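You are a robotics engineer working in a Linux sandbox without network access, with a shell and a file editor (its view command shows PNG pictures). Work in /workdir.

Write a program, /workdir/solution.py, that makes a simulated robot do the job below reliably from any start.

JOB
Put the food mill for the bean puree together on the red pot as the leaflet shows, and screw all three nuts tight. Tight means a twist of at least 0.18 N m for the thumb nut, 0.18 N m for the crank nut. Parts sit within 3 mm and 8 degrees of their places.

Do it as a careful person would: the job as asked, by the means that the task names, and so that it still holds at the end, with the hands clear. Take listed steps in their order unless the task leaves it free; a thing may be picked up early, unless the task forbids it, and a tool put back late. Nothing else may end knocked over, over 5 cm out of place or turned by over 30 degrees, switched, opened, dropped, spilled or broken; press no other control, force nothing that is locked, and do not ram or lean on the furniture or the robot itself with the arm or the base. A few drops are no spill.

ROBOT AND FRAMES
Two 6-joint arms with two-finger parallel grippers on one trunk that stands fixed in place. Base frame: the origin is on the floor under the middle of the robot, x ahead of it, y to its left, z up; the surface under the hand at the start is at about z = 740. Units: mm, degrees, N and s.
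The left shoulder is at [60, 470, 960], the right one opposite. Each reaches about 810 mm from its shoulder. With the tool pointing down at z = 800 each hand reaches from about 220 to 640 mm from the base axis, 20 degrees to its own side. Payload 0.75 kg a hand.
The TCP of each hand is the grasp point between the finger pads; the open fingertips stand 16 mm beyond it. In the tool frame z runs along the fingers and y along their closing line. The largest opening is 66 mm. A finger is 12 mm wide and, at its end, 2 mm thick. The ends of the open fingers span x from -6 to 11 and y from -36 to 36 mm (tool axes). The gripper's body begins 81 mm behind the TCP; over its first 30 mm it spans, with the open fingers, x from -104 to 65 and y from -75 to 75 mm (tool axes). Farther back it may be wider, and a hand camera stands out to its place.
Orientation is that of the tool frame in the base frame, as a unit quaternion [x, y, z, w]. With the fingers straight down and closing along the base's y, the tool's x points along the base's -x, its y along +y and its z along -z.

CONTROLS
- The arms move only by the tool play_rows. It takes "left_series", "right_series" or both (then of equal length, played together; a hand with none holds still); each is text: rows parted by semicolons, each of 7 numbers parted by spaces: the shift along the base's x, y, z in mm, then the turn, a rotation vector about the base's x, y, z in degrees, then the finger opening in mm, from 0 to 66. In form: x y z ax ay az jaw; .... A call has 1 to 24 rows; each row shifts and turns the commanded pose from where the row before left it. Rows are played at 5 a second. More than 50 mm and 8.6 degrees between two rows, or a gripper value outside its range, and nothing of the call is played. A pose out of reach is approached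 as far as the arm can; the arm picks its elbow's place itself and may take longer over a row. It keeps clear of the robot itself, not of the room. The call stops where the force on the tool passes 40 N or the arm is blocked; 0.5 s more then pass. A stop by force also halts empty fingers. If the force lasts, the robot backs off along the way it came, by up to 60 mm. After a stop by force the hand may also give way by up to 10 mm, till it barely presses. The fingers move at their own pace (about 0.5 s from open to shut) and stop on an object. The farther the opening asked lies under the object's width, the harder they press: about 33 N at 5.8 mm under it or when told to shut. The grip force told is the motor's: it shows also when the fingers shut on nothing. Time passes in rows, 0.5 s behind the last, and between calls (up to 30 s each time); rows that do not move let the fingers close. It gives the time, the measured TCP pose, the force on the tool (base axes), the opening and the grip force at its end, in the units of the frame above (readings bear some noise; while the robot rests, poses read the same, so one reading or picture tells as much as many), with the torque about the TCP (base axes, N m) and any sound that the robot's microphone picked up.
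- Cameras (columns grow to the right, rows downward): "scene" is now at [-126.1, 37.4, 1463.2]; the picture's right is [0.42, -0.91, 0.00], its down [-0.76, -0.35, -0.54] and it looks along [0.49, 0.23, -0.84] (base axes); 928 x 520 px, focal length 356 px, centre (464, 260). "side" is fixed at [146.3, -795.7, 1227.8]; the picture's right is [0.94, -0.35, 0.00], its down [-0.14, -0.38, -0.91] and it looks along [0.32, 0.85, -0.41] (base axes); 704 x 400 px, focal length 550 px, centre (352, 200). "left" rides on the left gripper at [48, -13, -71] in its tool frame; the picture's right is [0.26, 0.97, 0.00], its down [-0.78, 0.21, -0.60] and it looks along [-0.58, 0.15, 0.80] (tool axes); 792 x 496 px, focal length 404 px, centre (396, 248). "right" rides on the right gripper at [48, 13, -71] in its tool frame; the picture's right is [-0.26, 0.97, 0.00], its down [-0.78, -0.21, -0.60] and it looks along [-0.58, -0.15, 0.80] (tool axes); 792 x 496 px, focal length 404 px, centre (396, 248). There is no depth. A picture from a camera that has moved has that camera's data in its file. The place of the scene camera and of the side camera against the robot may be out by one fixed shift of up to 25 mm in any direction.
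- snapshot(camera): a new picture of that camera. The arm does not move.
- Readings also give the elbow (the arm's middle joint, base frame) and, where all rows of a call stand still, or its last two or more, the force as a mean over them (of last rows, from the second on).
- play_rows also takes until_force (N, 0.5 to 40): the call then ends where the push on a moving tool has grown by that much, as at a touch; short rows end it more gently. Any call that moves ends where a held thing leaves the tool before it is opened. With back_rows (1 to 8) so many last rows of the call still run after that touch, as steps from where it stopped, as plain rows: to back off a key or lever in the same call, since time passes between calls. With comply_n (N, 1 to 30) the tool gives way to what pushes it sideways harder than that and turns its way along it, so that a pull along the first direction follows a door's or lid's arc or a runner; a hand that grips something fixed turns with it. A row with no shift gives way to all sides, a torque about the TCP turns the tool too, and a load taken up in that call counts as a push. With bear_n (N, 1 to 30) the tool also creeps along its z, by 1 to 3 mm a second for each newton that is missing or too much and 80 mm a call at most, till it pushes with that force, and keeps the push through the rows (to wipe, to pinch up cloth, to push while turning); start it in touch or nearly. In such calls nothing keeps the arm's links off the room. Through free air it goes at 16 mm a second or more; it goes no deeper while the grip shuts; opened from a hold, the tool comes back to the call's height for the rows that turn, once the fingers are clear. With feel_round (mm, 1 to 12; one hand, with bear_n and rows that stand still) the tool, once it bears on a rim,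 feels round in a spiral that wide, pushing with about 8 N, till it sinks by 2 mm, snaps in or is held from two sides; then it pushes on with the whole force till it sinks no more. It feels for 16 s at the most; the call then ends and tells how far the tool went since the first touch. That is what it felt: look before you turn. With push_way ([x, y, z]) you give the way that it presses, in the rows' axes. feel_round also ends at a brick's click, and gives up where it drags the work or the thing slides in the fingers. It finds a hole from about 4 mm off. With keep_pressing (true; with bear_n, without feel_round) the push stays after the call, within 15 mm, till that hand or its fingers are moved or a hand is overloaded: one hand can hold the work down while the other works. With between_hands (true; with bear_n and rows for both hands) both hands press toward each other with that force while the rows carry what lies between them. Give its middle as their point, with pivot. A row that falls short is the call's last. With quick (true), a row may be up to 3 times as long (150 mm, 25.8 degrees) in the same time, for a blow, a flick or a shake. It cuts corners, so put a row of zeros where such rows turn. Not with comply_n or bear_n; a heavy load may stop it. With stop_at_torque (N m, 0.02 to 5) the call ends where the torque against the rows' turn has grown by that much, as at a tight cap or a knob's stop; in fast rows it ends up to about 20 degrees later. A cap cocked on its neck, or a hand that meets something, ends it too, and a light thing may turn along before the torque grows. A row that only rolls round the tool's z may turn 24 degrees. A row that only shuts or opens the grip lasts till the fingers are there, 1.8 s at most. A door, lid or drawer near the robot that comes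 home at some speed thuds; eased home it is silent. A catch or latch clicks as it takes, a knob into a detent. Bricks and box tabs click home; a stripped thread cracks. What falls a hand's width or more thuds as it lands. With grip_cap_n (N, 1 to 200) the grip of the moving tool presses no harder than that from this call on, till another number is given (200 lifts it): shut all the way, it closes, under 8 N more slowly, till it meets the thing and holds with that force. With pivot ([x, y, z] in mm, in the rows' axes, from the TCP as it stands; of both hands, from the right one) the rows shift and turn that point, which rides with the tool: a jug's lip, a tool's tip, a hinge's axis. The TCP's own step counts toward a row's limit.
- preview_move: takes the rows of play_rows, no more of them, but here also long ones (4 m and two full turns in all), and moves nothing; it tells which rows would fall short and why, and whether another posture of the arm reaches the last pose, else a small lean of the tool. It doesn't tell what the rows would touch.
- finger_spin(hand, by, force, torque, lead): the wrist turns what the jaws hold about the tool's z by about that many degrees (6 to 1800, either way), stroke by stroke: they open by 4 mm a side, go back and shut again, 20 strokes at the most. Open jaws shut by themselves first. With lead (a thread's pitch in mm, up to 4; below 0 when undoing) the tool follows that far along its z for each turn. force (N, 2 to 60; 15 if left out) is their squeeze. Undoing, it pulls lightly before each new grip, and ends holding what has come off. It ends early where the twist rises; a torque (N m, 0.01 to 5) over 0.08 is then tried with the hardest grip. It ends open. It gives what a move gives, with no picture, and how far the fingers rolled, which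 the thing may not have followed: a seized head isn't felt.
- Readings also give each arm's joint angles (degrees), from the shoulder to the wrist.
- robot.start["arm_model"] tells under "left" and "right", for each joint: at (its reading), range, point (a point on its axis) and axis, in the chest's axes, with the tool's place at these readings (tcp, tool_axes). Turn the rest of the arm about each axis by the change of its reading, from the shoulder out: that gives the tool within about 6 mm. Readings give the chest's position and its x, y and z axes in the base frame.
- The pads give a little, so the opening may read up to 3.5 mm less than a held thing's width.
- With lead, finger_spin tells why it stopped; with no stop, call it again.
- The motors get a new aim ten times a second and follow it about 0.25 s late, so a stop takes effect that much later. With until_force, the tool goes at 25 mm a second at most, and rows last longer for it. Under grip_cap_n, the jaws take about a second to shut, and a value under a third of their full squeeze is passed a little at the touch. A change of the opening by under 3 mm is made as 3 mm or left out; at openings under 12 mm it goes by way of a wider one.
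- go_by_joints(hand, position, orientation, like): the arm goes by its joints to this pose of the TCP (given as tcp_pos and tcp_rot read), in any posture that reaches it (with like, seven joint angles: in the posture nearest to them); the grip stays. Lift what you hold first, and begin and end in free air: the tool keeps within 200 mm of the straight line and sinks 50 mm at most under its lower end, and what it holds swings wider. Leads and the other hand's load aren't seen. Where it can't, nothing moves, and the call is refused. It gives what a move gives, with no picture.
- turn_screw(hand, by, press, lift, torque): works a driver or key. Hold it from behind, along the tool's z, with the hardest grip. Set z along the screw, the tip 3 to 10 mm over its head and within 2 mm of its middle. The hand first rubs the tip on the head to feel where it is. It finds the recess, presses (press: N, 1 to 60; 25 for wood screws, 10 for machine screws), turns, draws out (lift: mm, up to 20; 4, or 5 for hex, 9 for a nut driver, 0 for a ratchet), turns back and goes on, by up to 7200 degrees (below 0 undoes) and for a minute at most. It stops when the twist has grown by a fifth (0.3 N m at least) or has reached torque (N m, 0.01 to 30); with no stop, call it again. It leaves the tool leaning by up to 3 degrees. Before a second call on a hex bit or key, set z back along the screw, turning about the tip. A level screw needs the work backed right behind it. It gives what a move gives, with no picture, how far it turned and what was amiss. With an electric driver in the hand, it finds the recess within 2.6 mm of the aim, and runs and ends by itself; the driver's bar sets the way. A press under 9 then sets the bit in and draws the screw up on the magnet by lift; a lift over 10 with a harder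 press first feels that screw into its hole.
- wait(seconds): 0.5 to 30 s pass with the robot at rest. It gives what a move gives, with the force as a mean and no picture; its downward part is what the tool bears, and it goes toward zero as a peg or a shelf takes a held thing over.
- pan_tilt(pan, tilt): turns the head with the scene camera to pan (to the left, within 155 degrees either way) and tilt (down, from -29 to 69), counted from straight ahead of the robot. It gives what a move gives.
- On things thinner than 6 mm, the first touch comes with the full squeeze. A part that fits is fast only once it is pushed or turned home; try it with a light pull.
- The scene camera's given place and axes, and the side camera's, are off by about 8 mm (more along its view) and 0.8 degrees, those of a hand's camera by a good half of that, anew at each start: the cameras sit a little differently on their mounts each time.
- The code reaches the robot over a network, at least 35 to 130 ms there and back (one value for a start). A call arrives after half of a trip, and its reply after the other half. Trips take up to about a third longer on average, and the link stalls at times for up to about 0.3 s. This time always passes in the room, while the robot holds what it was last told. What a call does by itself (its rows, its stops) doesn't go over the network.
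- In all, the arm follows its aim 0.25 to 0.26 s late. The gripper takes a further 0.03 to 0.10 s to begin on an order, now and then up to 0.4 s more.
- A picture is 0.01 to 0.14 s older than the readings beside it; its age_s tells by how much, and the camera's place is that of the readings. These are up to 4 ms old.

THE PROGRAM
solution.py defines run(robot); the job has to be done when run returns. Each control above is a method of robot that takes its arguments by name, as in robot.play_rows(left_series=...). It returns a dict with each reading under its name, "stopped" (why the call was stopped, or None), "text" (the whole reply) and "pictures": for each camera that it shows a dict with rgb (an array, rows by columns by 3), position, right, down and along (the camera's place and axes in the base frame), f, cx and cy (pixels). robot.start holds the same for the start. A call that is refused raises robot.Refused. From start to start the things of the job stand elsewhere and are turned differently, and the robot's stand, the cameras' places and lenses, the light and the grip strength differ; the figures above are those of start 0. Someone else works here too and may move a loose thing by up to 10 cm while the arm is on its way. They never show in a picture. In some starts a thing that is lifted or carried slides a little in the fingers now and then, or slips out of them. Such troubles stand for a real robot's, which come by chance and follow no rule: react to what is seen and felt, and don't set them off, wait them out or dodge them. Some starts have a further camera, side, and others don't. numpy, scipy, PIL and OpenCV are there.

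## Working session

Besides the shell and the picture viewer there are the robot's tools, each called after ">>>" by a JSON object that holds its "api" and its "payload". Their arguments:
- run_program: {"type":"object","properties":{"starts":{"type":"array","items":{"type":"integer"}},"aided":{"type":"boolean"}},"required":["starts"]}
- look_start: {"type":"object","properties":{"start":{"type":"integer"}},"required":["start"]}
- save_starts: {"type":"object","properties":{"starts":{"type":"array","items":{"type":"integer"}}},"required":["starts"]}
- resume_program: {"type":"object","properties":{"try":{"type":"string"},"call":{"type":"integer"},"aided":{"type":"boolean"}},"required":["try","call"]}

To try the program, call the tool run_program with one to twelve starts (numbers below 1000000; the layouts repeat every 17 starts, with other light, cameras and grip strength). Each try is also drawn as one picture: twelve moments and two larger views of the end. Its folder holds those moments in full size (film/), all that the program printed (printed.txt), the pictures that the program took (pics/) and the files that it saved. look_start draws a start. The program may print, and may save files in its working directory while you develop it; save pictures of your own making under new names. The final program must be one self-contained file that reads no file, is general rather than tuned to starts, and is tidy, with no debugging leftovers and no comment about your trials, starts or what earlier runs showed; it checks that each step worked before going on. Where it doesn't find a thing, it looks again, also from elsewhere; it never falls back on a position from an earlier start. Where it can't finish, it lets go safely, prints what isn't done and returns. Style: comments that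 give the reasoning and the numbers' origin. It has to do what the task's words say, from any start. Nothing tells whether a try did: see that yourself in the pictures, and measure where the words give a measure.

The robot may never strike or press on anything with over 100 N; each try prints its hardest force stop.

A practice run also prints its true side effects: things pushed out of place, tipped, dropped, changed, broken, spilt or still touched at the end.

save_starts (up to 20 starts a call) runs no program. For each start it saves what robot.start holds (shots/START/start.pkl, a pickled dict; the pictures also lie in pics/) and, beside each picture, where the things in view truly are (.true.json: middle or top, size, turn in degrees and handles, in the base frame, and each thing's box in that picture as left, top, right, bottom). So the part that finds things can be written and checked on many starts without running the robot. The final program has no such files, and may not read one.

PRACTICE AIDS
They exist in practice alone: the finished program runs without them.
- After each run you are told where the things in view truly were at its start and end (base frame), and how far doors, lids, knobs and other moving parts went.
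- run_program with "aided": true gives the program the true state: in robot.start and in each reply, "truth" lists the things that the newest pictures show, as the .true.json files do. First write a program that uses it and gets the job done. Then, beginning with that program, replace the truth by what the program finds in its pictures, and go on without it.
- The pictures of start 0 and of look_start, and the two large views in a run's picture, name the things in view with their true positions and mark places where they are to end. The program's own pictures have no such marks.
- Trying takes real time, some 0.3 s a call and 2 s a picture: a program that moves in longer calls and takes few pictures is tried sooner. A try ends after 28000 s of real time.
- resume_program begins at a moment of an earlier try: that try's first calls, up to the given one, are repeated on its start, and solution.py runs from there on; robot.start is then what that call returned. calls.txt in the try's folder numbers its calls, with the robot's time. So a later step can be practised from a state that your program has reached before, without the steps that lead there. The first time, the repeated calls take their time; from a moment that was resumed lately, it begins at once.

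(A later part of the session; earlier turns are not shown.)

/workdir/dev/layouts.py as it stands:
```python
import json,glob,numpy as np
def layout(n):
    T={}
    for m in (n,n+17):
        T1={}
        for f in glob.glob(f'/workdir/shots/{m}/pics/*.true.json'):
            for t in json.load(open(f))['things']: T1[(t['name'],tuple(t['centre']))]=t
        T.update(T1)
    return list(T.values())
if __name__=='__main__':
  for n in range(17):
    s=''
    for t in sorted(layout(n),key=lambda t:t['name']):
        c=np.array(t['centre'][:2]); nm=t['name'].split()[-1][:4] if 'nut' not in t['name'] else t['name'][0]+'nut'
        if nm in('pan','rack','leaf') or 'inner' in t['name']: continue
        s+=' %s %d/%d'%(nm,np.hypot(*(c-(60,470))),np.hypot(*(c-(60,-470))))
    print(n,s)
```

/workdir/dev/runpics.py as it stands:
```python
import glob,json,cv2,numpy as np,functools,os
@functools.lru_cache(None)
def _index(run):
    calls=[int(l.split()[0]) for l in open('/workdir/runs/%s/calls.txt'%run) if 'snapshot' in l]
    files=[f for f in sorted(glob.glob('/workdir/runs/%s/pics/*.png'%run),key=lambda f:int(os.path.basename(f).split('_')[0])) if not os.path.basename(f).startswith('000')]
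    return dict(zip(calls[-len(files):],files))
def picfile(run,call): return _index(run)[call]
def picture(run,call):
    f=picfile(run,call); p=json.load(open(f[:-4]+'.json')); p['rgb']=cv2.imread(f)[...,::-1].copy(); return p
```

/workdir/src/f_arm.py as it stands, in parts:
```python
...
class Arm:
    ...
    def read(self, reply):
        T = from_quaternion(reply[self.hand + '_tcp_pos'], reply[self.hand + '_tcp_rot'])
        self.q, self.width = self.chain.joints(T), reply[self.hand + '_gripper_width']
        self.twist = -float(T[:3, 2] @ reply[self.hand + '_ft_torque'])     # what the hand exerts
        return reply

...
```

View /tmp/a.png

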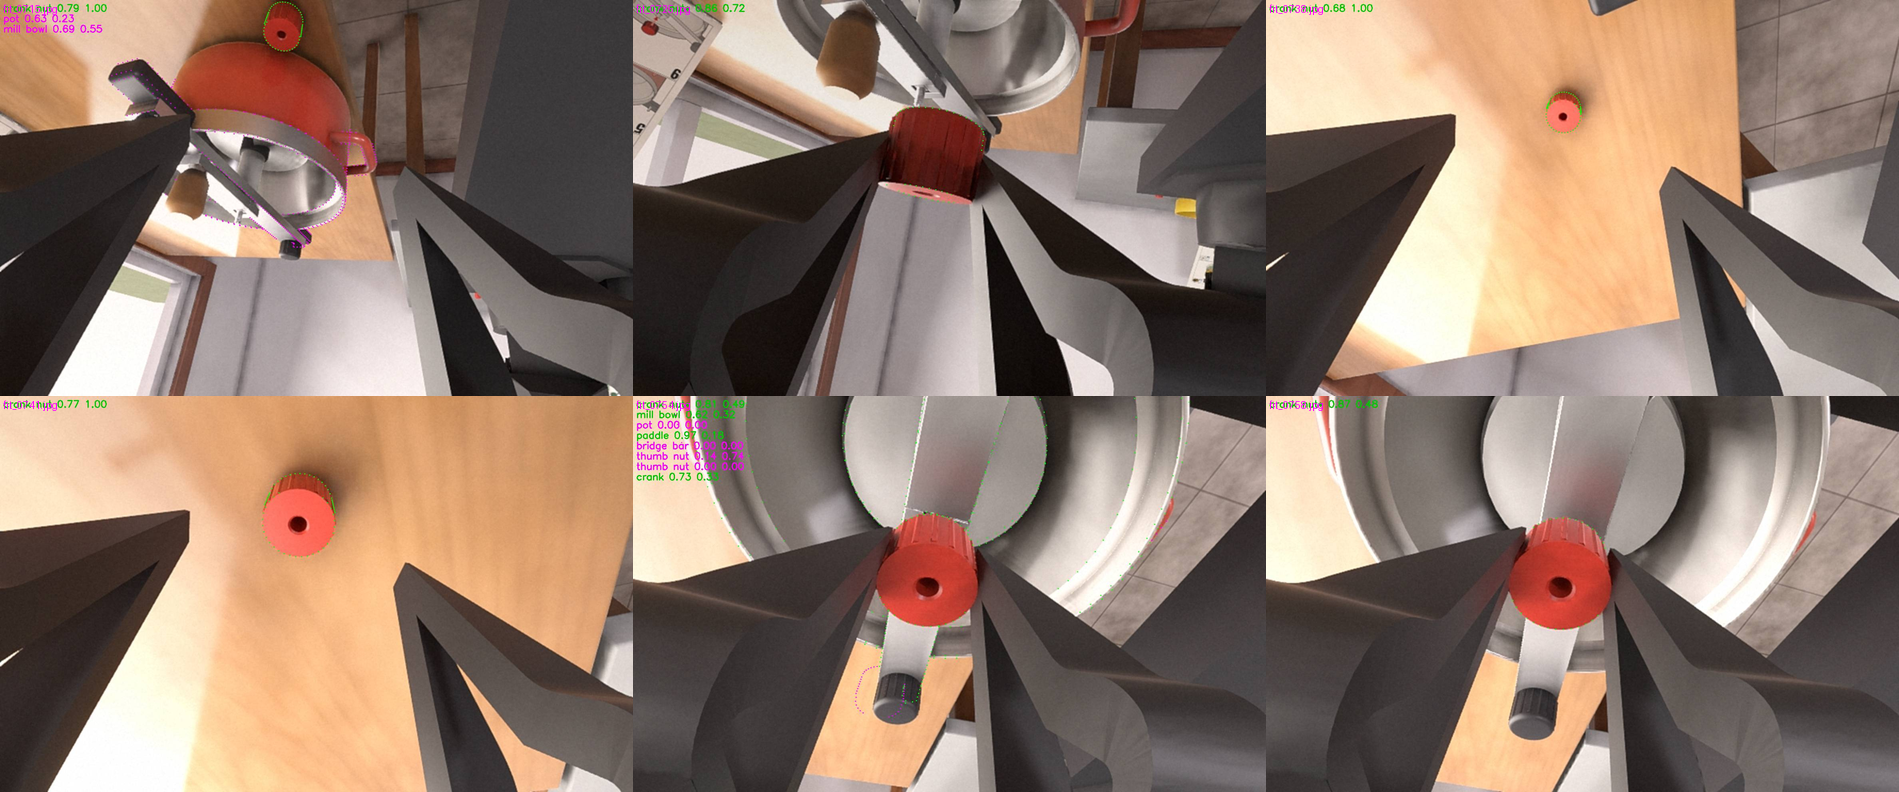

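```bash
cd /workdir && cat src/b_shapes.py src/a_geometry.py; cat dev/sim.py; python - <<'EOF'
import pickle
s=pickle.load(open('/workdir/shots/0/start.pkl','rb')); print(s['arm_model']['left']['range'])
EOF
```

```text
# ----------------------------------------------------------------------------------------
# Models of the parts: their visible edges, and the surfaces that hide edges.
# ----------------------------------------------------------------------------------------

class Shape:
    """A part in its own frame: z up from its underside, on its axis or main hole."""

    def __init__(self, spacing):
        self.spacing = spacing                  # mm between the sampled edge points
        self.points, self.tangents, self.radii = np.zeros((0, 3)), np.zeros((0, 3)), np.zeros(0)
        self.walls, self.cones, self.blocks = [], [], []

    def curve(self, points, rounded=0.):
        """A sharp edge along the points, or the axis of a tube or fillet of radius `rounded`."""
        points = np.asarray(points, float)
        for side in ((1, -1) if rounded else (0,)):
            self.points = np.vstack([self.points, (points[1:] + points[:-1]) / 2])
            self.tangents = np.vstack([self.tangents, np.diff(points, axis=0)])
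            self.radii = np.r_[self.radii, np.full(len(points) - 1, side * rounded)]
        return self

    def steps(self, length, least=2):
        return max(least, int(round(length / self.spacing))) + 1

    def line(self, a, b, rounded=0.):
        return self.curve(np.linspace(a, b, self.steps(round(norm(np.subtract(a, b))))), rounded)

    def ring(self, radius, z, x=0., rounded=0.):
        angle = np.linspace(0, 2 * np.pi, self.steps(6.3 * round(radius), 14))
        radius = radius / np.cos(angle[1] / 2)  # the chords' middles then lie on the circle
        return self.curve(np.c_[x + radius * np.cos(angle), radius * np.sin(angle), z + 0 * angle],
                          rounded)

    def frame(self, x0, x1, half, z, rounded=0.):
        corners = [(x0, -half, z), (x1, -half, z), (x1, half, z), (x0, half, z)]
        for i in range(4):
            self.line(corners[i - 1], corners[i], rounded)
        return self

    def turned(self, profile, rings=(), walls=(), x=0.):
        """A surface of revolution through the (radius, z) points of `profile`. Of these,
        `rings` make a circular edge, and the stretches that start at `walls` an outline."""
        for i, (a, b) in enumerate(zip(profile, profile[1:])):
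            self.cones.append((x, *a, *b))
            if i in walls:
                self.walls.append(self.cones[-1])
        for i in rings:
            self.ring(*profile[i], x)
        return self

    def block(self, x0, x1, half, z0, z1):
        self.blocks.append(np.array([[x0, -half, z0], [x1, half, z1]], float))
        return self

    def edges(self, eye):
        """Points and directions of all edges and of the outlines as seen from `eye`."""
        aside = np.cross(self.tangents, eye - self.points)
        aside *= (self.radii / (np.linalg.norm(aside, axis=1) + 1e-9))[:, None]
        points, tangents = [self.points + aside], [self.tangents]
        for x, r0, z0, r1, z1 in self.walls:
            slope = (r1 - r0) / (z1 - z0)
            offset = eye[:2] - (x, 0)
            cosine = (r0 + slope * (eye[2] - z0)) / max(norm(offset), 1e-6)
            if abs(cosine) >= 1:
                continue
            share = np.linspace(0.1, 0.9, self.steps(round(abs(z1 - z0)), 4))[:, None]
            for side in (1, -1):
                out = heading(bearing(offset) + side * np.arccos(cosine) / RAD)
                a, b = r0 * out + (x, 0, z0), r1 * out + (x, 0, z1)
                points.append(a + share * (b - a))
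                tangents.append(0 * share + (b - a))
        tangents = np.vstack(tangents)
        return np.vstack(points), tangents / np.linalg.norm(tangents, axis=1)[:, None]

    def hides(self, points, eye):
        """Which of the points (in this frame) lie behind one of the surfaces."""
        ray = eye - points
        length = np.linalg.norm(ray, axis=1)
        start = 0.8 / length                    # a surface doesn't hide its own edge
        hidden = np.zeros(len(points), bool)
        with np.errstate(divide='ignore', invalid='ignore'):
            for x, r0, z0, r1, z1 in self.cones:
                p = points[:, :2] - (x, 0)
                if abs(z1 - z0) < 1e-6:
                    t = (z0 - points[:, 2]) / ray[:, 2]
                    r = np.linalg.norm(p + t[:, None] * ray[:, :2], axis=1)
                    hidden |= (t > start) & (t < 1) & (r > min(r0, r1)) & (r < max(r0, r1))
                    continue
                slope = (r1 - r0) / (z1 - z0)
                r, dr = r0 + slope * (points[:, 2] - z0), slope * ray[:, 2]
                a = (ray[:, :2] ** 2).sum(1) - dr ** 2
                b = (p * ray[:, :2]).sum(1) - r * dr
                root = np.sqrt(b * b - a * ((p ** 2).sum(1) - r ** 2))
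                for t in ((root - b) / a, (-root - b) / a):
                    z = points[:, 2] + t * ray[:, 2]
                    hidden |= (t > start) & (t < 1) & (z > min(z0, z1)) & (z < max(z0, z1))
            for box in self.blocks:
                t = (box[:, None] - points) / ray
                enter, leave = t.min(0).max(1), t.max(0).min(1)
                hidden |= (leave > np.maximum(enter, 0) + start) & (enter < 1)
        return hidden
import copy
import functools

import cv2
import numpy as np

RAD = np.pi / 180
UP = np.array([0., 0., 1.])


# ----------------------------------------------------------------------------------------
# Geometry. Poses are 4x4 matrices in mm; a small change of pose is a 6-vector (mm, degrees).
# ----------------------------------------------------------------------------------------

def norm(v):
    return float(np.linalg.norm(v))


def wrap(angle, period=360.):
    return (angle + period / 2) % period - period / 2


def bearing(v):
    return float(np.degrees(np.arctan2(v[1], v[0])))


def heading(angle):
    return np.array([np.cos(angle * RAD), np.sin(angle * RAD), 0.])


def circle(radius, z, count=8):
    return np.array([radius * heading(360 * i / count) + z * UP for i in range(count)])


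def ramp(value, zero_at, one_at):
    return np.clip((value - zero_at) / (one_at - zero_at), 0, 1)


def pose(place=(0, 0, 0), turn=(0, 0, 0)):
    """The pose at `place`, turned by the rotation vector `turn`."""
    T = np.eye(4)
    T[:3, :3] = cv2.Rodrigues(np.asarray(turn, float) * RAD)[0]
    T[:3, 3] = place
    return T


def upright(place, yaw=0.):
    return pose(place, (0, 0, yaw))


def inv(T):
    out = np.eye(4)
    out[:3, :3] = T[:3, :3].T
    out[:3, 3] = -T[:3, :3].T @ T[:3, 3]
    return out


def rotvec(R):
    """Rotation vector of a rotation matrix, exact also for tiny angles."""
    axis = np.array([R[2, 1] - R[1, 2], R[0, 2] - R[2, 0], R[1, 0] - R[0, 1]]) / 2
    sine, cosine = norm(axis), (np.trace(R) - 1) / 2
    if cosine < -0.9:
        return cv2.Rodrigues(np.ascontiguousarray(R))[0].ravel() / RAD
    return axis / max(sine, 1e-12) * np.arctan2(sine, cosine) / RAD


def nudged(T, change):
    """T after a change given in its own axes."""
    return T @ pose(change[:3], change[3:])


def change_between(A, B):
    """The change, in A's axes, that leads from A to B."""
    D = inv(A) @ B
    return np.r_[D[:3, 3], rotvec(D[:3, :3])]


def blend(A, B, share):
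    return nudged(A, share * change_between(A, B))


def shifted(T, shift):
    """T moved along the base's axes."""
    return pose(shift) @ T


def carried(T, points):
    return np.asarray(points, float) @ T[:3, :3].T + T[:3, 3]


def yaw_of(T):
    return bearing(T[:3, 0])


def righted(T):
    return upright(T[:3, 3], yaw_of(T))


def lean_of(T):
    return float(np.degrees(np.arccos(np.clip(T[2, 2], -1, 1))))


def from_quaternion(place, q):
    q = np.asarray(q, float)
    sine = max(norm(q[:3]), 1e-12)
    return pose(place, q[:3] / sine * 2 * np.arctan2(sine, q[3]) / RAD)
exec(open('/workdir/dev/lib.py').read().replace("os.path.dirname(os.path.abspath(__file__))","'/workdir/dev'"))
sys.path.insert(0,'/workdir/dev')
from layouts import layout
NAMES={'enamel pot':POT,'mill bowl':BOWL,'sieve disc':SIEVE,'mill paddle':PADDLE,'spacer bush':BUSH,'bridge bar':BAR,'crank':CRANK,'thumb nut':THUMB_NUT,'crank nut':CRANK_NUT}
def truth_pose(t):
    p=NAMES[t['name']]; c=np.array(t['centre'],float); c[2]=t['foot_top_z'][0]
    if p is CRANK: c-=33*heading(t['yaw'])
    return upright(c,t['yaw'])
def layout_things(n):
    out=[]
    for t in layout(n):
        if t['name'] in NAMES and not any(p is NAMES[t['name']] and norm((T-truth_pose(t))[:2,3])<10 for p,T in out): out.append((NAMES[t['name']],truth_pose(t)))
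    return out
def leaflet(n): return ([t for t in layout(n) if t['name']=='leaflet']+[dict(centre=[2000,0,0],yaw=0)])[0]
S=0.42
def px(p): return (int((760-p[1])*S),int((860-p[0])*S))
def plot(n,things,extra=()):
    im=np.full((int(860*S),int(1250*S),3),255,np.uint8)
    cv2.line(im,px((186,760)),px((186,-500)),(0,0,0),1)
    cv2.circle(im,px((60,470)),int(572*S),(255,150,150),1); cv2.circle(im,px((60,-470)),int(585*S),(150,150,255),1); cv2.circle(im,px((60,-470)),int(700*S),(200,200,255),1)
    L=leaflet(n); P=carried(upright(L['centre'],L['yaw']),[(-210,-96,0),(210,-96,0),(210,96,0),(-210,96,0)]); cv2.polylines(im,[np.array([px(p) for p in P])],True,(0,150,150),1)
    for col,lst in (((0,0,0),things),((0,160,0),extra)):
      for p,T in lst:
        for r in bodies_at(p,T): cv2.circle(im,px(r),int(r[3]*S),(0,0,255) if p in(POT,CRANK_NUT) and col==(0,0,0) else col,1)
        cv2.putText(im,p.name.split()[-1][:3] if p is not THUMB_NUT else 'tn',px(T[:3,3]+(0,-14,0)),0,.35,(200,0,200),1)
    cv2.putText(im,str(n),(5,20),0,.7,(0,0,0),2)
    return im
[[-175.0, 175.0], [-104.0, 70.0], [0.0, 0.0], [2.0, 178.0], [-175.0, 175.0], [-105.0, 126.0], [-175.0, 175.0]]
```

```bash
cd /workdir && for d in runs/02[4-7]* runs/030*; do grep -B3 "STOPPED.*held thing left" $d/notes.txt | grep -E "gripped|STOPPED|in hand" | tail -8 | cut -c1-75 | sed "s/^/${d:5} /"; done | head -60; for d in runs/02[67]* runs/030*; do grep -h " gripped" $d/notes.txt | awk '{print $4,($5 ~ /^[0-9]/ ? "" : $5)}'; done | sort | uniq -c
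```

```text
024_start36 [212 515s] gripped paddle 12.0 [0.28 0.   1.11]
024_start36 [213 517s] STOPPED stopped in row 8 (left hand): the held thing left the to
024_start41 [71 185s] gripped sieve disc 10.8 [ 0.77 -0.   -0.  ]
024_start41 [72 188s] STOPPED stopped in row 6 (right hand): the held thing left the to
024_start43 [210 490s] gripped paddle 12.1 [0.27 0.   0.67]
024_start43 [211 494s] STOPPED stopped in row 10 (left hand): the held thing left the t
024_start43 [510 1156s] gripped crank 24.2 [ 0.06 -0.    1.08]
024_start43 [512 1159s]   in hand was [66.8   4.99 34.22] [ 21.95  21.95 -88.04]
024_start43 [514 1166s] STOPPED stopped in row 9 (left hand): the held thing left the t
024_start48 [480 992s]   in hand was [ 0.22  0.39 18.19] [  0.   0. 120.]
024_start48 [482 996s] STOPPED stopped in row 8 (left hand): the held thing left the to
024_start48 [503 1033s] gripped thumb nut 24.1 [ 1.03 -0.    0.48]
024_start48 [505 1035s]   in hand was [ 0.51  0.89 19.22] [  0.   0. 120.]
024_start48 [506 1038s] STOPPED stopped in row 8 (left hand): the held thing left the t
024_start48 [527 1074s] gripped thumb nut 24.1 [0.76 0.   2.65]
024_start48 [529 1076s]   in hand was [ 0.38  0.66 17.05] [  0.   0. 120.]
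024_start48 [530 1079s] STOPPED stopped in row 8 (left hand): the held thing left the t
027_start50 [590 1182s] gripped crank 23.2 [-1.25  0.   -5.87]
027_start50 [591 1184s] STOPPED stopped in row 3 (left hand): the held thing left the t
027_start51 [70 177s] gripped sieve disc 10.6 [-0.29 -0.   -1.2 ]
027_start51 [71 180s] STOPPED stopped in row 7 (right hand): the held thing left the to
027_start51 [174 400s] gripped paddle 12.0 [-1.6  -0.   -4.06]
027_start51 [175 402s] STOPPED stopped in row 8 (left hand): the held thing left the to
027_start51 [199 473s] gripped paddle 12.0 [-1.34  0.   -3.39]
027_start51 [200 476s] STOPPED stopped in row 8 (left hand): the held thing left the to
027_start51 [615 1304s] gripped crank 24.0 [1.33 0.   0.46]
027_start51 [616 1307s] STOPPED stopped in row 9 (right hand): the held thing left the 
027_start56 [169 415s] gripped sieve disc 10.9 [-1.56 -0.   -0.32]
027_start56 [170 418s] STOPPED stopped in row 7 (left hand): the held thing left the to
027_start66 [38 100s] gripped mill bowl 55.2 [ 0.32  0.   -0.96]
027_start66 [39 102s] STOPPED stopped in row 7 (left hand): the held thing left the too
027_start67 [71 156s] gripped sieve disc 10.9 [-0.12  0.   -0.3 ]
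027_start67 [73 159s]   in hand was [-2.84 -0.76 23.79] [ -3.67 -27.84 -14.7 ]
027_start67 [75 166s] STOPPED stopped in row 11 (right hand): the held thing left the t
027_start67 [151 315s] gripped paddle 12.2 [0.06 0.   2.07]
027_start67 [152 318s] STOPPED stopped in row 10 (right hand): the held thing left the 
030_start72 [697 1374s] gripped crank nut 26.2 [2.53 0.   4.16]
030_start72 [698 1377s] STOPPED stopped in row 10 (left hand): the held thing left the 
030_start75 [149 339s] gripped paddle 12.1 [-0.31 -0.   -0.68]
030_start75 [150 342s] STOPPED stopped in row 9 (right hand): the held thing left the t
     44 bridge bar
     95 crank 
     68 crank nut
     72 mill bowl
     77 paddle 
     30 pot 
     87 sieve disc
     56 spacer bush
    117 thumb nut
```

```bash
cd /workdir && cp -r src old/src_030 && python - <<'EOF'
exec(open("/workdir/dev/sim.py").read()); exec(open('/workdir/dev/runpics.py').read())
ims=[]
for c,(x,y) in ((741,(373,155)),(738,(373,140)),(754,(368,238)),(744,(368,238))):
    im=picture('030_start72',c)['rgb'][...,::-1]; r=80 if c!=738 else 40
    ims.append(cv2.resize(im[y-r:y+r,x-r:x+r],(400,400),interpolation=cv2.INTER_CUBIC))
cv2.imwrite('/tmp/a.png',np.hstack(ims))
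EOF
```

```text
(no output)
```

```bash
cd /workdir; ls; wc -l src/*; cat /tmp/sub.py; cat build.py
```

```text
build.py
dev
old
pics
runs
shots
solution.py
src
start0
    14 src/0_header.py
   106 src/a_geometry.py
   103 src/b_shapes.py
   173 src/c_parts.py
   197 src/d_vision.py
   242 src/e_world.py
   191 src/f_arm.py
   166 src/g_find.py
   235 src/h_plan.py
   448 src/i_hands.py
   173 src/j_drag.py
   198 src/k_fetch.py
   152 src/l_mill.py
   174 src/m_nuts.py
   101 src/n_job.py
  2673 total
def sub(path, old, new, count=1):
    s=open(path).read()
    assert s.count(old)>=1, (path, old)
    assert count!=1 or s.count(old)==1, (path, old, s.count(old))
    open(path,'w').write(s.replace(old,new))
def cut(path, a, b):
    """remove and return the text from marker a up to (not including) marker b"""
    s=open(path).read(); i=s.index(a); j=s.index(b,i) if b else len(s)
    open(path,'w').write(s[:i]+s[j:]); return s[i:j]
import sys,glob,re,ast
# build.py final | build.py [extra files...]: concatenates src/ (and development extras) into solution.py
final=sys.argv[1:]==['final']
text=''.join(open(f).read() for f in sorted(glob.glob('/workdir/src/[0a-z]_*.py'))+([] if final else sys.argv[1:]))
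if final:
    text=''.join(l for l in text.splitlines(True) if not re.match(r'\s*(if thing is not former: )?(note|trace|checkpoint)\(',l))
    for i,l in enumerate(text.splitlines()):
        if len(l)>100: print('long',i+1,len(l),l.strip()[:70])
    assert not re.search(r'(?<!np.)\b(note|trace|checkpoint)\(',text)
    # names that are bound but never used
    tree=ast.parse(text)
    for f in ast.walk(tree):
        if isinstance(f,ast.FunctionDef):
            names=[n for n in ast.walk(f) if isinstance(n,ast.Name)]
            used={n.id for n in names if isinstance(n.ctx,ast.Load)}
            for x in {n.id for n in names if isinstance(n.ctx,ast.Store)}|{a.arg for a in f.args.args}:
                if x not in used and x not in('_','self'): print('unused',x,'in',f.name)
    for w in set(re.findall(r'(?:def|class) (\w+)',text))|set(re.findall(r'\b[A-Z][A-Z_]{2,}\b',text))|set(re.findall(r'self\.(\w+)',text)):
        if len(re.findall(r'\b%s\b'%w,text))==1 and w not in('run',): print('once',w)
open('/workdir/solution.py','w').write(text)
compile(text,'solution.py','exec')
```

```bash
cd /workdir; cat src/0_header.py src/a_geometry.py src/b_shapes.py src/c_parts.py
```

```text
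"""Puts the food mill together on the red pot and screws its three nuts tight.

The leaflet's order is: pot, mill bowl (handles across the pot's), sieve disc, paddle, spacer bush,
bridge bar, two thumb nuts, crank (along the bar) and crank nut.

The arms are soft, and their readings are out by more than the parts' play. So the program fits
models of the parts to the edges in each picture, and solves for the parts' poses and the robot's
own errors together. Each part is looked at from close by before it is taken, measured in the
fingers together with its seat, and seen lying on that seat before the next one is fetched.

Only the left hand can stand upright over the pot, so it does all the fitting. The right hand brings
far parts nearer, and holds the crank while the crank nut is turned. After a mishap the hands let
go, the program looks at how things stand, and the step is tried again.
"""
import copy
import functools

import cv2
import numpy as np

RAD = np.pi / 180
UP = np.array([0., 0., 1.])


# ----------------------------------------------------------------------------------------
# Geometry. Poses are 4x4 matrices in mm; a small change of pose is a 6-vector (mm, degrees).
# ----------------------------------------------------------------------------------------

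def norm(v):
    return float(np.linalg.norm(v))


def wrap(angle, period=360.):
    return (angle + period / 2) % period - period / 2


def bearing(v):
    return float(np.degrees(np.arctan2(v[1], v[0])))


def heading(angle):
    return np.array([np.cos(angle * RAD), np.sin(angle * RAD), 0.])


def circle(radius, z, count=8):
    return np.array([radius * heading(360 * i / count) + z * UP for i in range(count)])


def ramp(value, zero_at, one_at):
    return np.clip((value - zero_at) / (one_at - zero_at), 0, 1)


def pose(place=(0, 0, 0), turn=(0, 0, 0)):
    """The pose at `place`, turned by the rotation vector `turn`."""
    T = np.eye(4)
    T[:3, :3] = cv2.Rodrigues(np.asarray(turn, float) * RAD)[0]
    T[:3, 3] = place
    return T


def upright(place, yaw=0.):
    return pose(place, (0, 0, yaw))


def inv(T):
    out = np.eye(4)
    out[:3, :3] = T[:3, :3].T
    out[:3, 3] = -T[:3, :3].T @ T[:3, 3]
    return out


def rotvec(R):
    """Rotation vector of a rotation matrix, exact also for tiny angles."""
    axis = np.array([R[2, 1] - R[1, 2], R[0, 2] - R[2, 0], R[1, 0] - R[0, 1]]) / 2
    sine, cosine = norm(axis), (np.trace(R) - 1) / 2
    if cosine < -0.9:
        return cv2.Rodrigues(np.ascontiguousarray(R))[0].ravel() / RAD
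    return axis / max(sine, 1e-12) * np.arctan2(sine, cosine) / RAD


def nudged(T, change):
    """T after a change given in its own axes."""
    return T @ pose(change[:3], change[3:])


def change_between(A, B):
    """The change, in A's axes, that leads from A to B."""
    D = inv(A) @ B
    return np.r_[D[:3, 3], rotvec(D[:3, :3])]


def blend(A, B, share):
    return nudged(A, share * change_between(A, B))


def shifted(T, shift):
    """T moved along the base's axes."""
    return pose(shift) @ T


def carried(T, points):
    return np.asarray(points, float) @ T[:3, :3].T + T[:3, 3]


def yaw_of(T):
    return bearing(T[:3, 0])


def righted(T):
    return upright(T[:3, 3], yaw_of(T))


def lean_of(T):
    return float(np.degrees(np.arccos(np.clip(T[2, 2], -1, 1))))


def from_quaternion(place, q):
    q = np.asarray(q, float)
    sine = max(norm(q[:3]), 1e-12)
    return pose(place, q[:3] / sine * 2 * np.arctan2(sine, q[3]) / RAD)


# ----------------------------------------------------------------------------------------
# Models of the parts: their visible edges, and the surfaces that hide edges.
# ----------------------------------------------------------------------------------------

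class Shape:
    """A part in its own frame: z up from its underside, on its axis or main hole."""

    def __init__(self, spacing):
        self.spacing = spacing                  # mm between the sampled edge points
        self.points, self.tangents, self.radii = np.zeros((0, 3)), np.zeros((0, 3)), np.zeros(0)
        self.walls, self.cones, self.blocks = [], [], []

    def curve(self, points, rounded=0.):
        """A sharp edge along the points, or the axis of a tube or fillet of radius `rounded`."""
        points = np.asarray(points, float)
        for side in ((1, -1) if rounded else (0,)):
            self.points = np.vstack([self.points, (points[1:] + points[:-1]) / 2])
            self.tangents = np.vstack([self.tangents, np.diff(points, axis=0)])
            self.radii = np.r_[self.radii, np.full(len(points) - 1, side * rounded)]
        return self

    def steps(self, length, least=2):
        return max(least, int(round(length / self.spacing))) + 1

    def line(self, a, b, rounded=0.):
        return self.curve(np.linspace(a, b, self.steps(round(norm(np.subtract(a, b))))), rounded)

    def ring(self, radius, z, x=0., rounded=0.):
        angle = np.linspace(0, 2 * np.pi, self.steps(6.3 * round(radius), 14))
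        radius = radius / np.cos(angle[1] / 2)  # the chords' middles then lie on the circle
        return self.curve(np.c_[x + radius * np.cos(angle), radius * np.sin(angle), z + 0 * angle],
                          rounded)

    def frame(self, x0, x1, half, z, rounded=0.):
        corners = [(x0, -half, z), (x1, -half, z), (x1, half, z), (x0, half, z)]
        for i in range(4):
            self.line(corners[i - 1], corners[i], rounded)
        return self

    def turned(self, profile, rings=(), walls=(), x=0.):
        """A surface of revolution through the (radius, z) points of `profile`. Of these,
        `rings` make a circular edge, and the stretches that start at `walls` an outline."""
        for i, (a, b) in enumerate(zip(profile, profile[1:])):
            self.cones.append((x, *a, *b))
            if i in walls:
                self.walls.append(self.cones[-1])
        for i in rings:
            self.ring(*profile[i], x)
        return self

    def block(self, x0, x1, half, z0, z1):
        self.blocks.append(np.array([[x0, -half, z0], [x1, half, z1]], float))
        return self

    def edges(self, eye):
        """Points and directions of all edges and of the outlines as seen from `eye`."""
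        aside = np.cross(self.tangents, eye - self.points)
        aside *= (self.radii / (np.linalg.norm(aside, axis=1) + 1e-9))[:, None]
        points, tangents = [self.points + aside], [self.tangents]
        for x, r0, z0, r1, z1 in self.walls:
            slope = (r1 - r0) / (z1 - z0)
            offset = eye[:2] - (x, 0)
            cosine = (r0 + slope * (eye[2] - z0)) / max(norm(offset), 1e-6)
            if abs(cosine) >= 1:
                continue
            share = np.linspace(0.1, 0.9, self.steps(round(abs(z1 - z0)), 4))[:, None]
            for side in (1, -1):
                out = heading(bearing(offset) + side * np.arccos(cosine) / RAD)
                a, b = r0 * out + (x, 0, z0), r1 * out + (x, 0, z1)
                points.append(a + share * (b - a))
                tangents.append(0 * share + (b - a))
        tangents = np.vstack(tangents)
        return np.vstack(points), tangents / np.linalg.norm(tangents, axis=1)[:, None]

    def hides(self, points, eye):
        """Which of the points (in this frame) lie behind one of the surfaces."""
        ray = eye - points
        length = np.linalg.norm(ray, axis=1)
        start = 0.8 / length                    # a surface doesn't hide its own edge
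        hidden = np.zeros(len(points), bool)
        with np.errstate(divide='ignore', invalid='ignore'):
            for x, r0, z0, r1, z1 in self.cones:
                p = points[:, :2] - (x, 0)
                if abs(z1 - z0) < 1e-6:
                    t = (z0 - points[:, 2]) / ray[:, 2]
                    r = np.linalg.norm(p + t[:, None] * ray[:, :2], axis=1)
                    hidden |= (t > start) & (t < 1) & (r > min(r0, r1)) & (r < max(r0, r1))
                    continue
                slope = (r1 - r0) / (z1 - z0)
                r, dr = r0 + slope * (points[:, 2] - z0), slope * ray[:, 2]
                a = (ray[:, :2] ** 2).sum(1) - dr ** 2
                b = (p * ray[:, :2]).sum(1) - r * dr
                root = np.sqrt(b * b - a * ((p ** 2).sum(1) - r ** 2))
                for t in ((root - b) / a, (-root - b) / a):
                    z = points[:, 2] + t * ray[:, 2]
                    hidden |= (t > start) & (t < 1) & (z > min(z0, z1)) & (z < max(z0, z1))
            for box in self.blocks:
                t = (box[:, None] - points) / ray
                enter, leave = t.min(0).max(1), t.max(0).min(1)
                hidden |= (leave > np.maximum(enter, 0) + start) & (enter < 1)
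        return hidden


# ----------------------------------------------------------------------------------------
# The parts. All sizes were measured by fitting these models to pictures from many sides.
# ----------------------------------------------------------------------------------------

class Part:
    """`bodies` are upright rings (x, y, inner radius, outer radius, top) that enclose it.
    `period` is the turn after which it looks the same, 0 if it is round."""

    def __init__(self, name, shape, bodies, period=0, grips=()):
        self.name, self.shape, self.period, self.grips = name, shape, period, grips
        self.bodies = np.array(bodies, float)
        self.height = self.bodies[:, 4].max()


class Grip:
    """The fingertips reach down to `place` on the part and find it `width` thick. They close
    at the angle `yaw` to the part's y axis, or at any angle if that is None."""

    def __init__(self, place, width, yaw=None, spare=12, on_axis=False, for_fitting=True):
        self.place, self.width, self.spare = np.array(place, float), width, spare
        self.yaws = range(0, 360, 15) if yaw is None else (yaw, yaw + 180)
        self.pad, self.for_fitting = PAD * (not on_axis, 1, 1), for_fitting
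        self.opening = width + 2 * spare

    def agrees(self, width):
        """Whether the shut fingers read this grip's width; the pads give by up to 3.5 mm."""
        return self.width - 4.5 < width < self.width + 3.5


def pot_shape():
    shape = Shape(7.).turned([(0, 0), (84, 0), (95, 11), (94.8, 84), (92.3, 85), (90, 85),
                              (89, 5), (0, 5)], rings=(4,), walls=(2,)).ring(94, 84.2, rounded=.8)
    shape.spacing = 4.
    for y in (1, -1):
        shape.line((-16, y * 118, 70.3), (16, y * 118, 70.3), rounded=5)
        for x in (1, -1):
            shape.line((x * 27.3, y * 97, 69), (x * 24.3, y * 112, 70.3), rounded=5)
    return shape


def bowl_shape():
    shape = Shape(7.).turned([(51.8, 2.8), (61.2, 2.8), (85.4, 60.9), (93.7, 60.9), (93.7, 77.5),
                              (96, 77.5), (96, 58.3), (87.3, 58.3), (64, 0)],
                             rings=(0, 1, 2, 4, 5, 6), walls=(5, 7))
    shape.spacing = 4.
    for x in (1, -1):
        shape.block(*sorted((x * 98, x * 147)), 11.2, 64.7, 76.2)
        for z in (75.5, 65.4):
            shape.line((x * 146.1, -10, z), (x * 146.1, 10, z), rounded=1.7)
            for y in (10.5, -10.5):
                shape.line((x * 100, y, z), (x * 145, y, z), rounded=1.7)
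        shape.turned([(3.1, 77.2), (3.1, 99.3), (2.4, 100), (0, 100)], rings=(2,), walls=(0,),
                     x=x * STUD)
    return shape


def sieve_shape():
    return Shape(4.).turned([(59.5, 0), (59.5, 3.2), (5.9, 3.2), (5.9, 18), (4.7, 19), (0, 19)],
                            rings=(1, 4), walls=(2,))


def paddle_shape():
    """A blade that winds up by 22 mm, a hub, a round shaft, a square and a thread."""
    shape, share = Shape(4.), np.linspace(0, 1, 70)
    blade = np.array([heading(1 + 333 * s) for s in share])
    rise = np.outer(1 + 21.9 * share, UP)
    shape.curve(56.2 * blade + rise)
    for end in (0, -1):
        shape.line(18 * blade[end] + rise[end], 54 * blade[end] + rise[end])
    shape.spacing = 3.
    shape.turned([(0, 0), (58, 0)])
    shape.turned([(14.5, 2), (14.5, 20), (14.5, 27.9), (13.3, 29.1), (6.3, 29.1), (6.3, 81.9),
                  (4.5, 81.9), (4.5, 90), (3.1, 90), (3.1, 103.4), (2.3, 104.1), (0, 104.1)],
                 rings=(5, 10), walls=(1, 4, 8)).ring(13.3, 27.9, rounded=1.2)
    for x, y in ((4.5, 4.5), (4.5, -4.5), (-4.5, 4.5), (-4.5, -4.5)):
        shape.line((x, y, 83), (x, y, 89))
    return shape.frame(-4.5, 4.5, 4.5, 90)


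def bush_shape():
    return Shape(2.5).turned([(12.15, 0), (12.15, 41), (6.95, 41), (6.95, 0)], rings=(0, 1, 2),
                             walls=(0,))


def with_bar(shape, z):
    """The shape, with the bridge bar added at the height z."""
    shape.frame(-127.1, 127.1, 13.2, z + 10).block(-127, 127, 13.2, z, z + 10)
    return shape.ring(7, z + 10).ring(3.65, z + 10, STUD).ring(3.65, z + 10, -STUD)


def crank_shape():
    shape = Shape(3.).frame(-14.1, 80.1, 12.1, 8.6).block(-14.1, 80.1, 12.1, 0, 8.6)
    shape.turned([(7.3, 8.6), (11.7, 16), (13.1, 38), (8, 46), (0, 46)], rings=(3,),
                 walls=(0, 1), x=KNOB).ring(6.2, 38, KNOB, rounded=6.9)
    shape.spacing = 2.
    return shape.frame(-4.85, 4.85, 4.85, 8.6)


def nut_shape(radius, height):
    """A cylinder with a rounded top. Its thin ribs widen it, but not at its lower edge."""
    return Shape(2.).turned([(0, 0), (radius, 0), (radius + .7, height - 4), (radius - 2.1, height),
                             (0, height)], rings=(1,), walls=(1,)).ring(radius - 3, height - 3,
                                                                        rounded=3)


def leaflet_shape():
    """A board that leans back."""
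    shape, corners = Shape(14.), [(-211, -92, 0), (211, -92, 0), (211, 65, 257), (-211, 65, 257)]
    for i in range(4):
        shape.line(corners[i - 1], corners[i])
    return shape


def finger_shape(opening):
    """The sharp edges of both fingers near their tips, in the tool's frame."""
    shape = Shape(2.)
    for side in (1, -1):
        front, back, inner, outer, shoulder = (
            np.array([x, side * (y + opening / 2), z]) for x, y, z in (
                (7.8, 0, 16.2), (-1.8, 0, 16.2), (-17.2, 4.3, -26.6), (7.8, 2.5, 16.2),
                (13.5, 14.3, -11.3)))
        shape.curve(np.linspace(front, back, 8)[1:-1])
        shape.curve(np.linspace(back, inner, 20)[1:]).curve(np.linspace(outer, shoulder, 16)[1:])
    return shape


STUD, KNOB, FINGERTIP = 113.1, 66.8, 16.2
PAD = np.array([1.5, 0, 9])                     # the middle of what the pads hold, tool frame

POT = Part('pot', pot_shape(), [(0, 0, 88, 95, 85), (0, 0, 0, 89, 5)] + [
    (x, y, 0, 18, 76) for x in (-16, 16) for y in (-107, 107)], 180)
# Pinched by its thin rim, the bowl would lever weak fingers open. So they span from the inside
# of the rim to the end of a handle, and friction bears its weight's moment over 54 mm.
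BOWL = Part('mill bowl', bowl_shape(), [(0, 0, 93, 96, 78), (0, 0, 84, 96, 61), (0, 0, 72, 96, 45)]
            + [(s * x, 0, 0, 15, 78) for x in (108, 122, 136) for s in (1, -1)]
            + [(s * STUD, 0, 0, 5, 100) for s in (1, -1)], 180,
            [Grip((x, 0, 65), 54, yaw=90, spare=6) for x in (120.7, -120.7)])
SIEVE = Part('sieve disc', sieve_shape(), [(0, 0, 0, 60, 3), (0, 0, 0, 6, 19)], 0,
             [Grip((0, 0, 5.5), 12)])
PADDLE = Part('paddle', paddle_shape(), [(0, 0, 0, 57, 24), (0, 0, 0, 15, 29), (0, 0, 0, 7, 104)],
              360, [Grip((0, 0, 50), 12.5)])
BUSH = Part('spacer bush', bush_shape(), [(0, 0, 0, 12, 41)], 0, [Grip((0, 0, 19), 24)])
BAR = Part('bridge bar', with_bar(Shape(5.), 0),
           [(x, 0, 0, 16, 10) for x in np.linspace(-116, 116, 13)], 180,
           [Grip((0, 0, 2), 26, yaw=0, spare=8)])
BRIDGED_BOWL = with_bar(bowl_shape(), 78)
CRANK = Part('crank', crank_shape(), [(x, 0, 0, 15, 9) for x in (-3, 15, 33, 51, 69)]
             + [(KNOB, 0, 0, 13.5, 46)], 360,
             [Grip((28, 0, 2), 24, yaw=0, spare=8), Grip((KNOB, 0, 20), 26, for_fitting=False)])
# The wrist will spin the nuts, so they are gripped right on its axis.
THUMB_NUT = Part('thumb nut', nut_shape(13, 18.5), [(0, 0, 0, 13.5, 19)], 0,
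                 [Grip((0, 0, 3.5), 26, on_axis=True)])
CRANK_NUT = Part('crank nut', nut_shape(14, 21.5), [(0, 0, 0, 14.5, 22)], 0,
                 [Grip((0, 0, 4.5), 28, on_axis=True)])
LEAFLET = Part('leaflet', leaflet_shape(), [(x, 30 * step - 92, 0, 30, 49 * step)
                                            for x in np.linspace(-185, 185, 10)
                                            for step in range(1, 6)], 360)

# What can be drawn along without lifting it: the grip, and the angles by which that may be turned
# round the part's axis so that it stays clear of the handles.
HOLDS = {POT: (Grip((0, 92.3, 60), 6, yaw=0), np.r_[30:151:15, 210:331:15]),
         BOWL: (Grip((0, 94.8, 66), 2.3, yaw=0), np.r_[-45:46:15, 135:226:15]),
         CRANK: (Grip((KNOB, 0, 24), 26, yaw=0), [0])}
BY_THE_BAR = (Grip((58, 0, 80), 26, yaw=0, spare=8), [0, 180])     # the bowl, between two nuts

# Heights of the undersides above the table once the mill is together: the bowl's step lies on
# the pot's rim, and each further part on the one before.
BOWL_SEAT = 85 - 58.3
SEAT = {BOWL: BOWL_SEAT, SIEVE: BOWL_SEAT + 2.8, PADDLE: BOWL_SEAT + 6, BUSH: BOWL_SEAT + 35.8,
        BAR: BOWL_SEAT + 78, THUMB_NUT: BOWL_SEAT + 88, CRANK: BOWL_SEAT + 88.8,
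        CRANK_NUT: BOWL_SEAT + 97.6}
```

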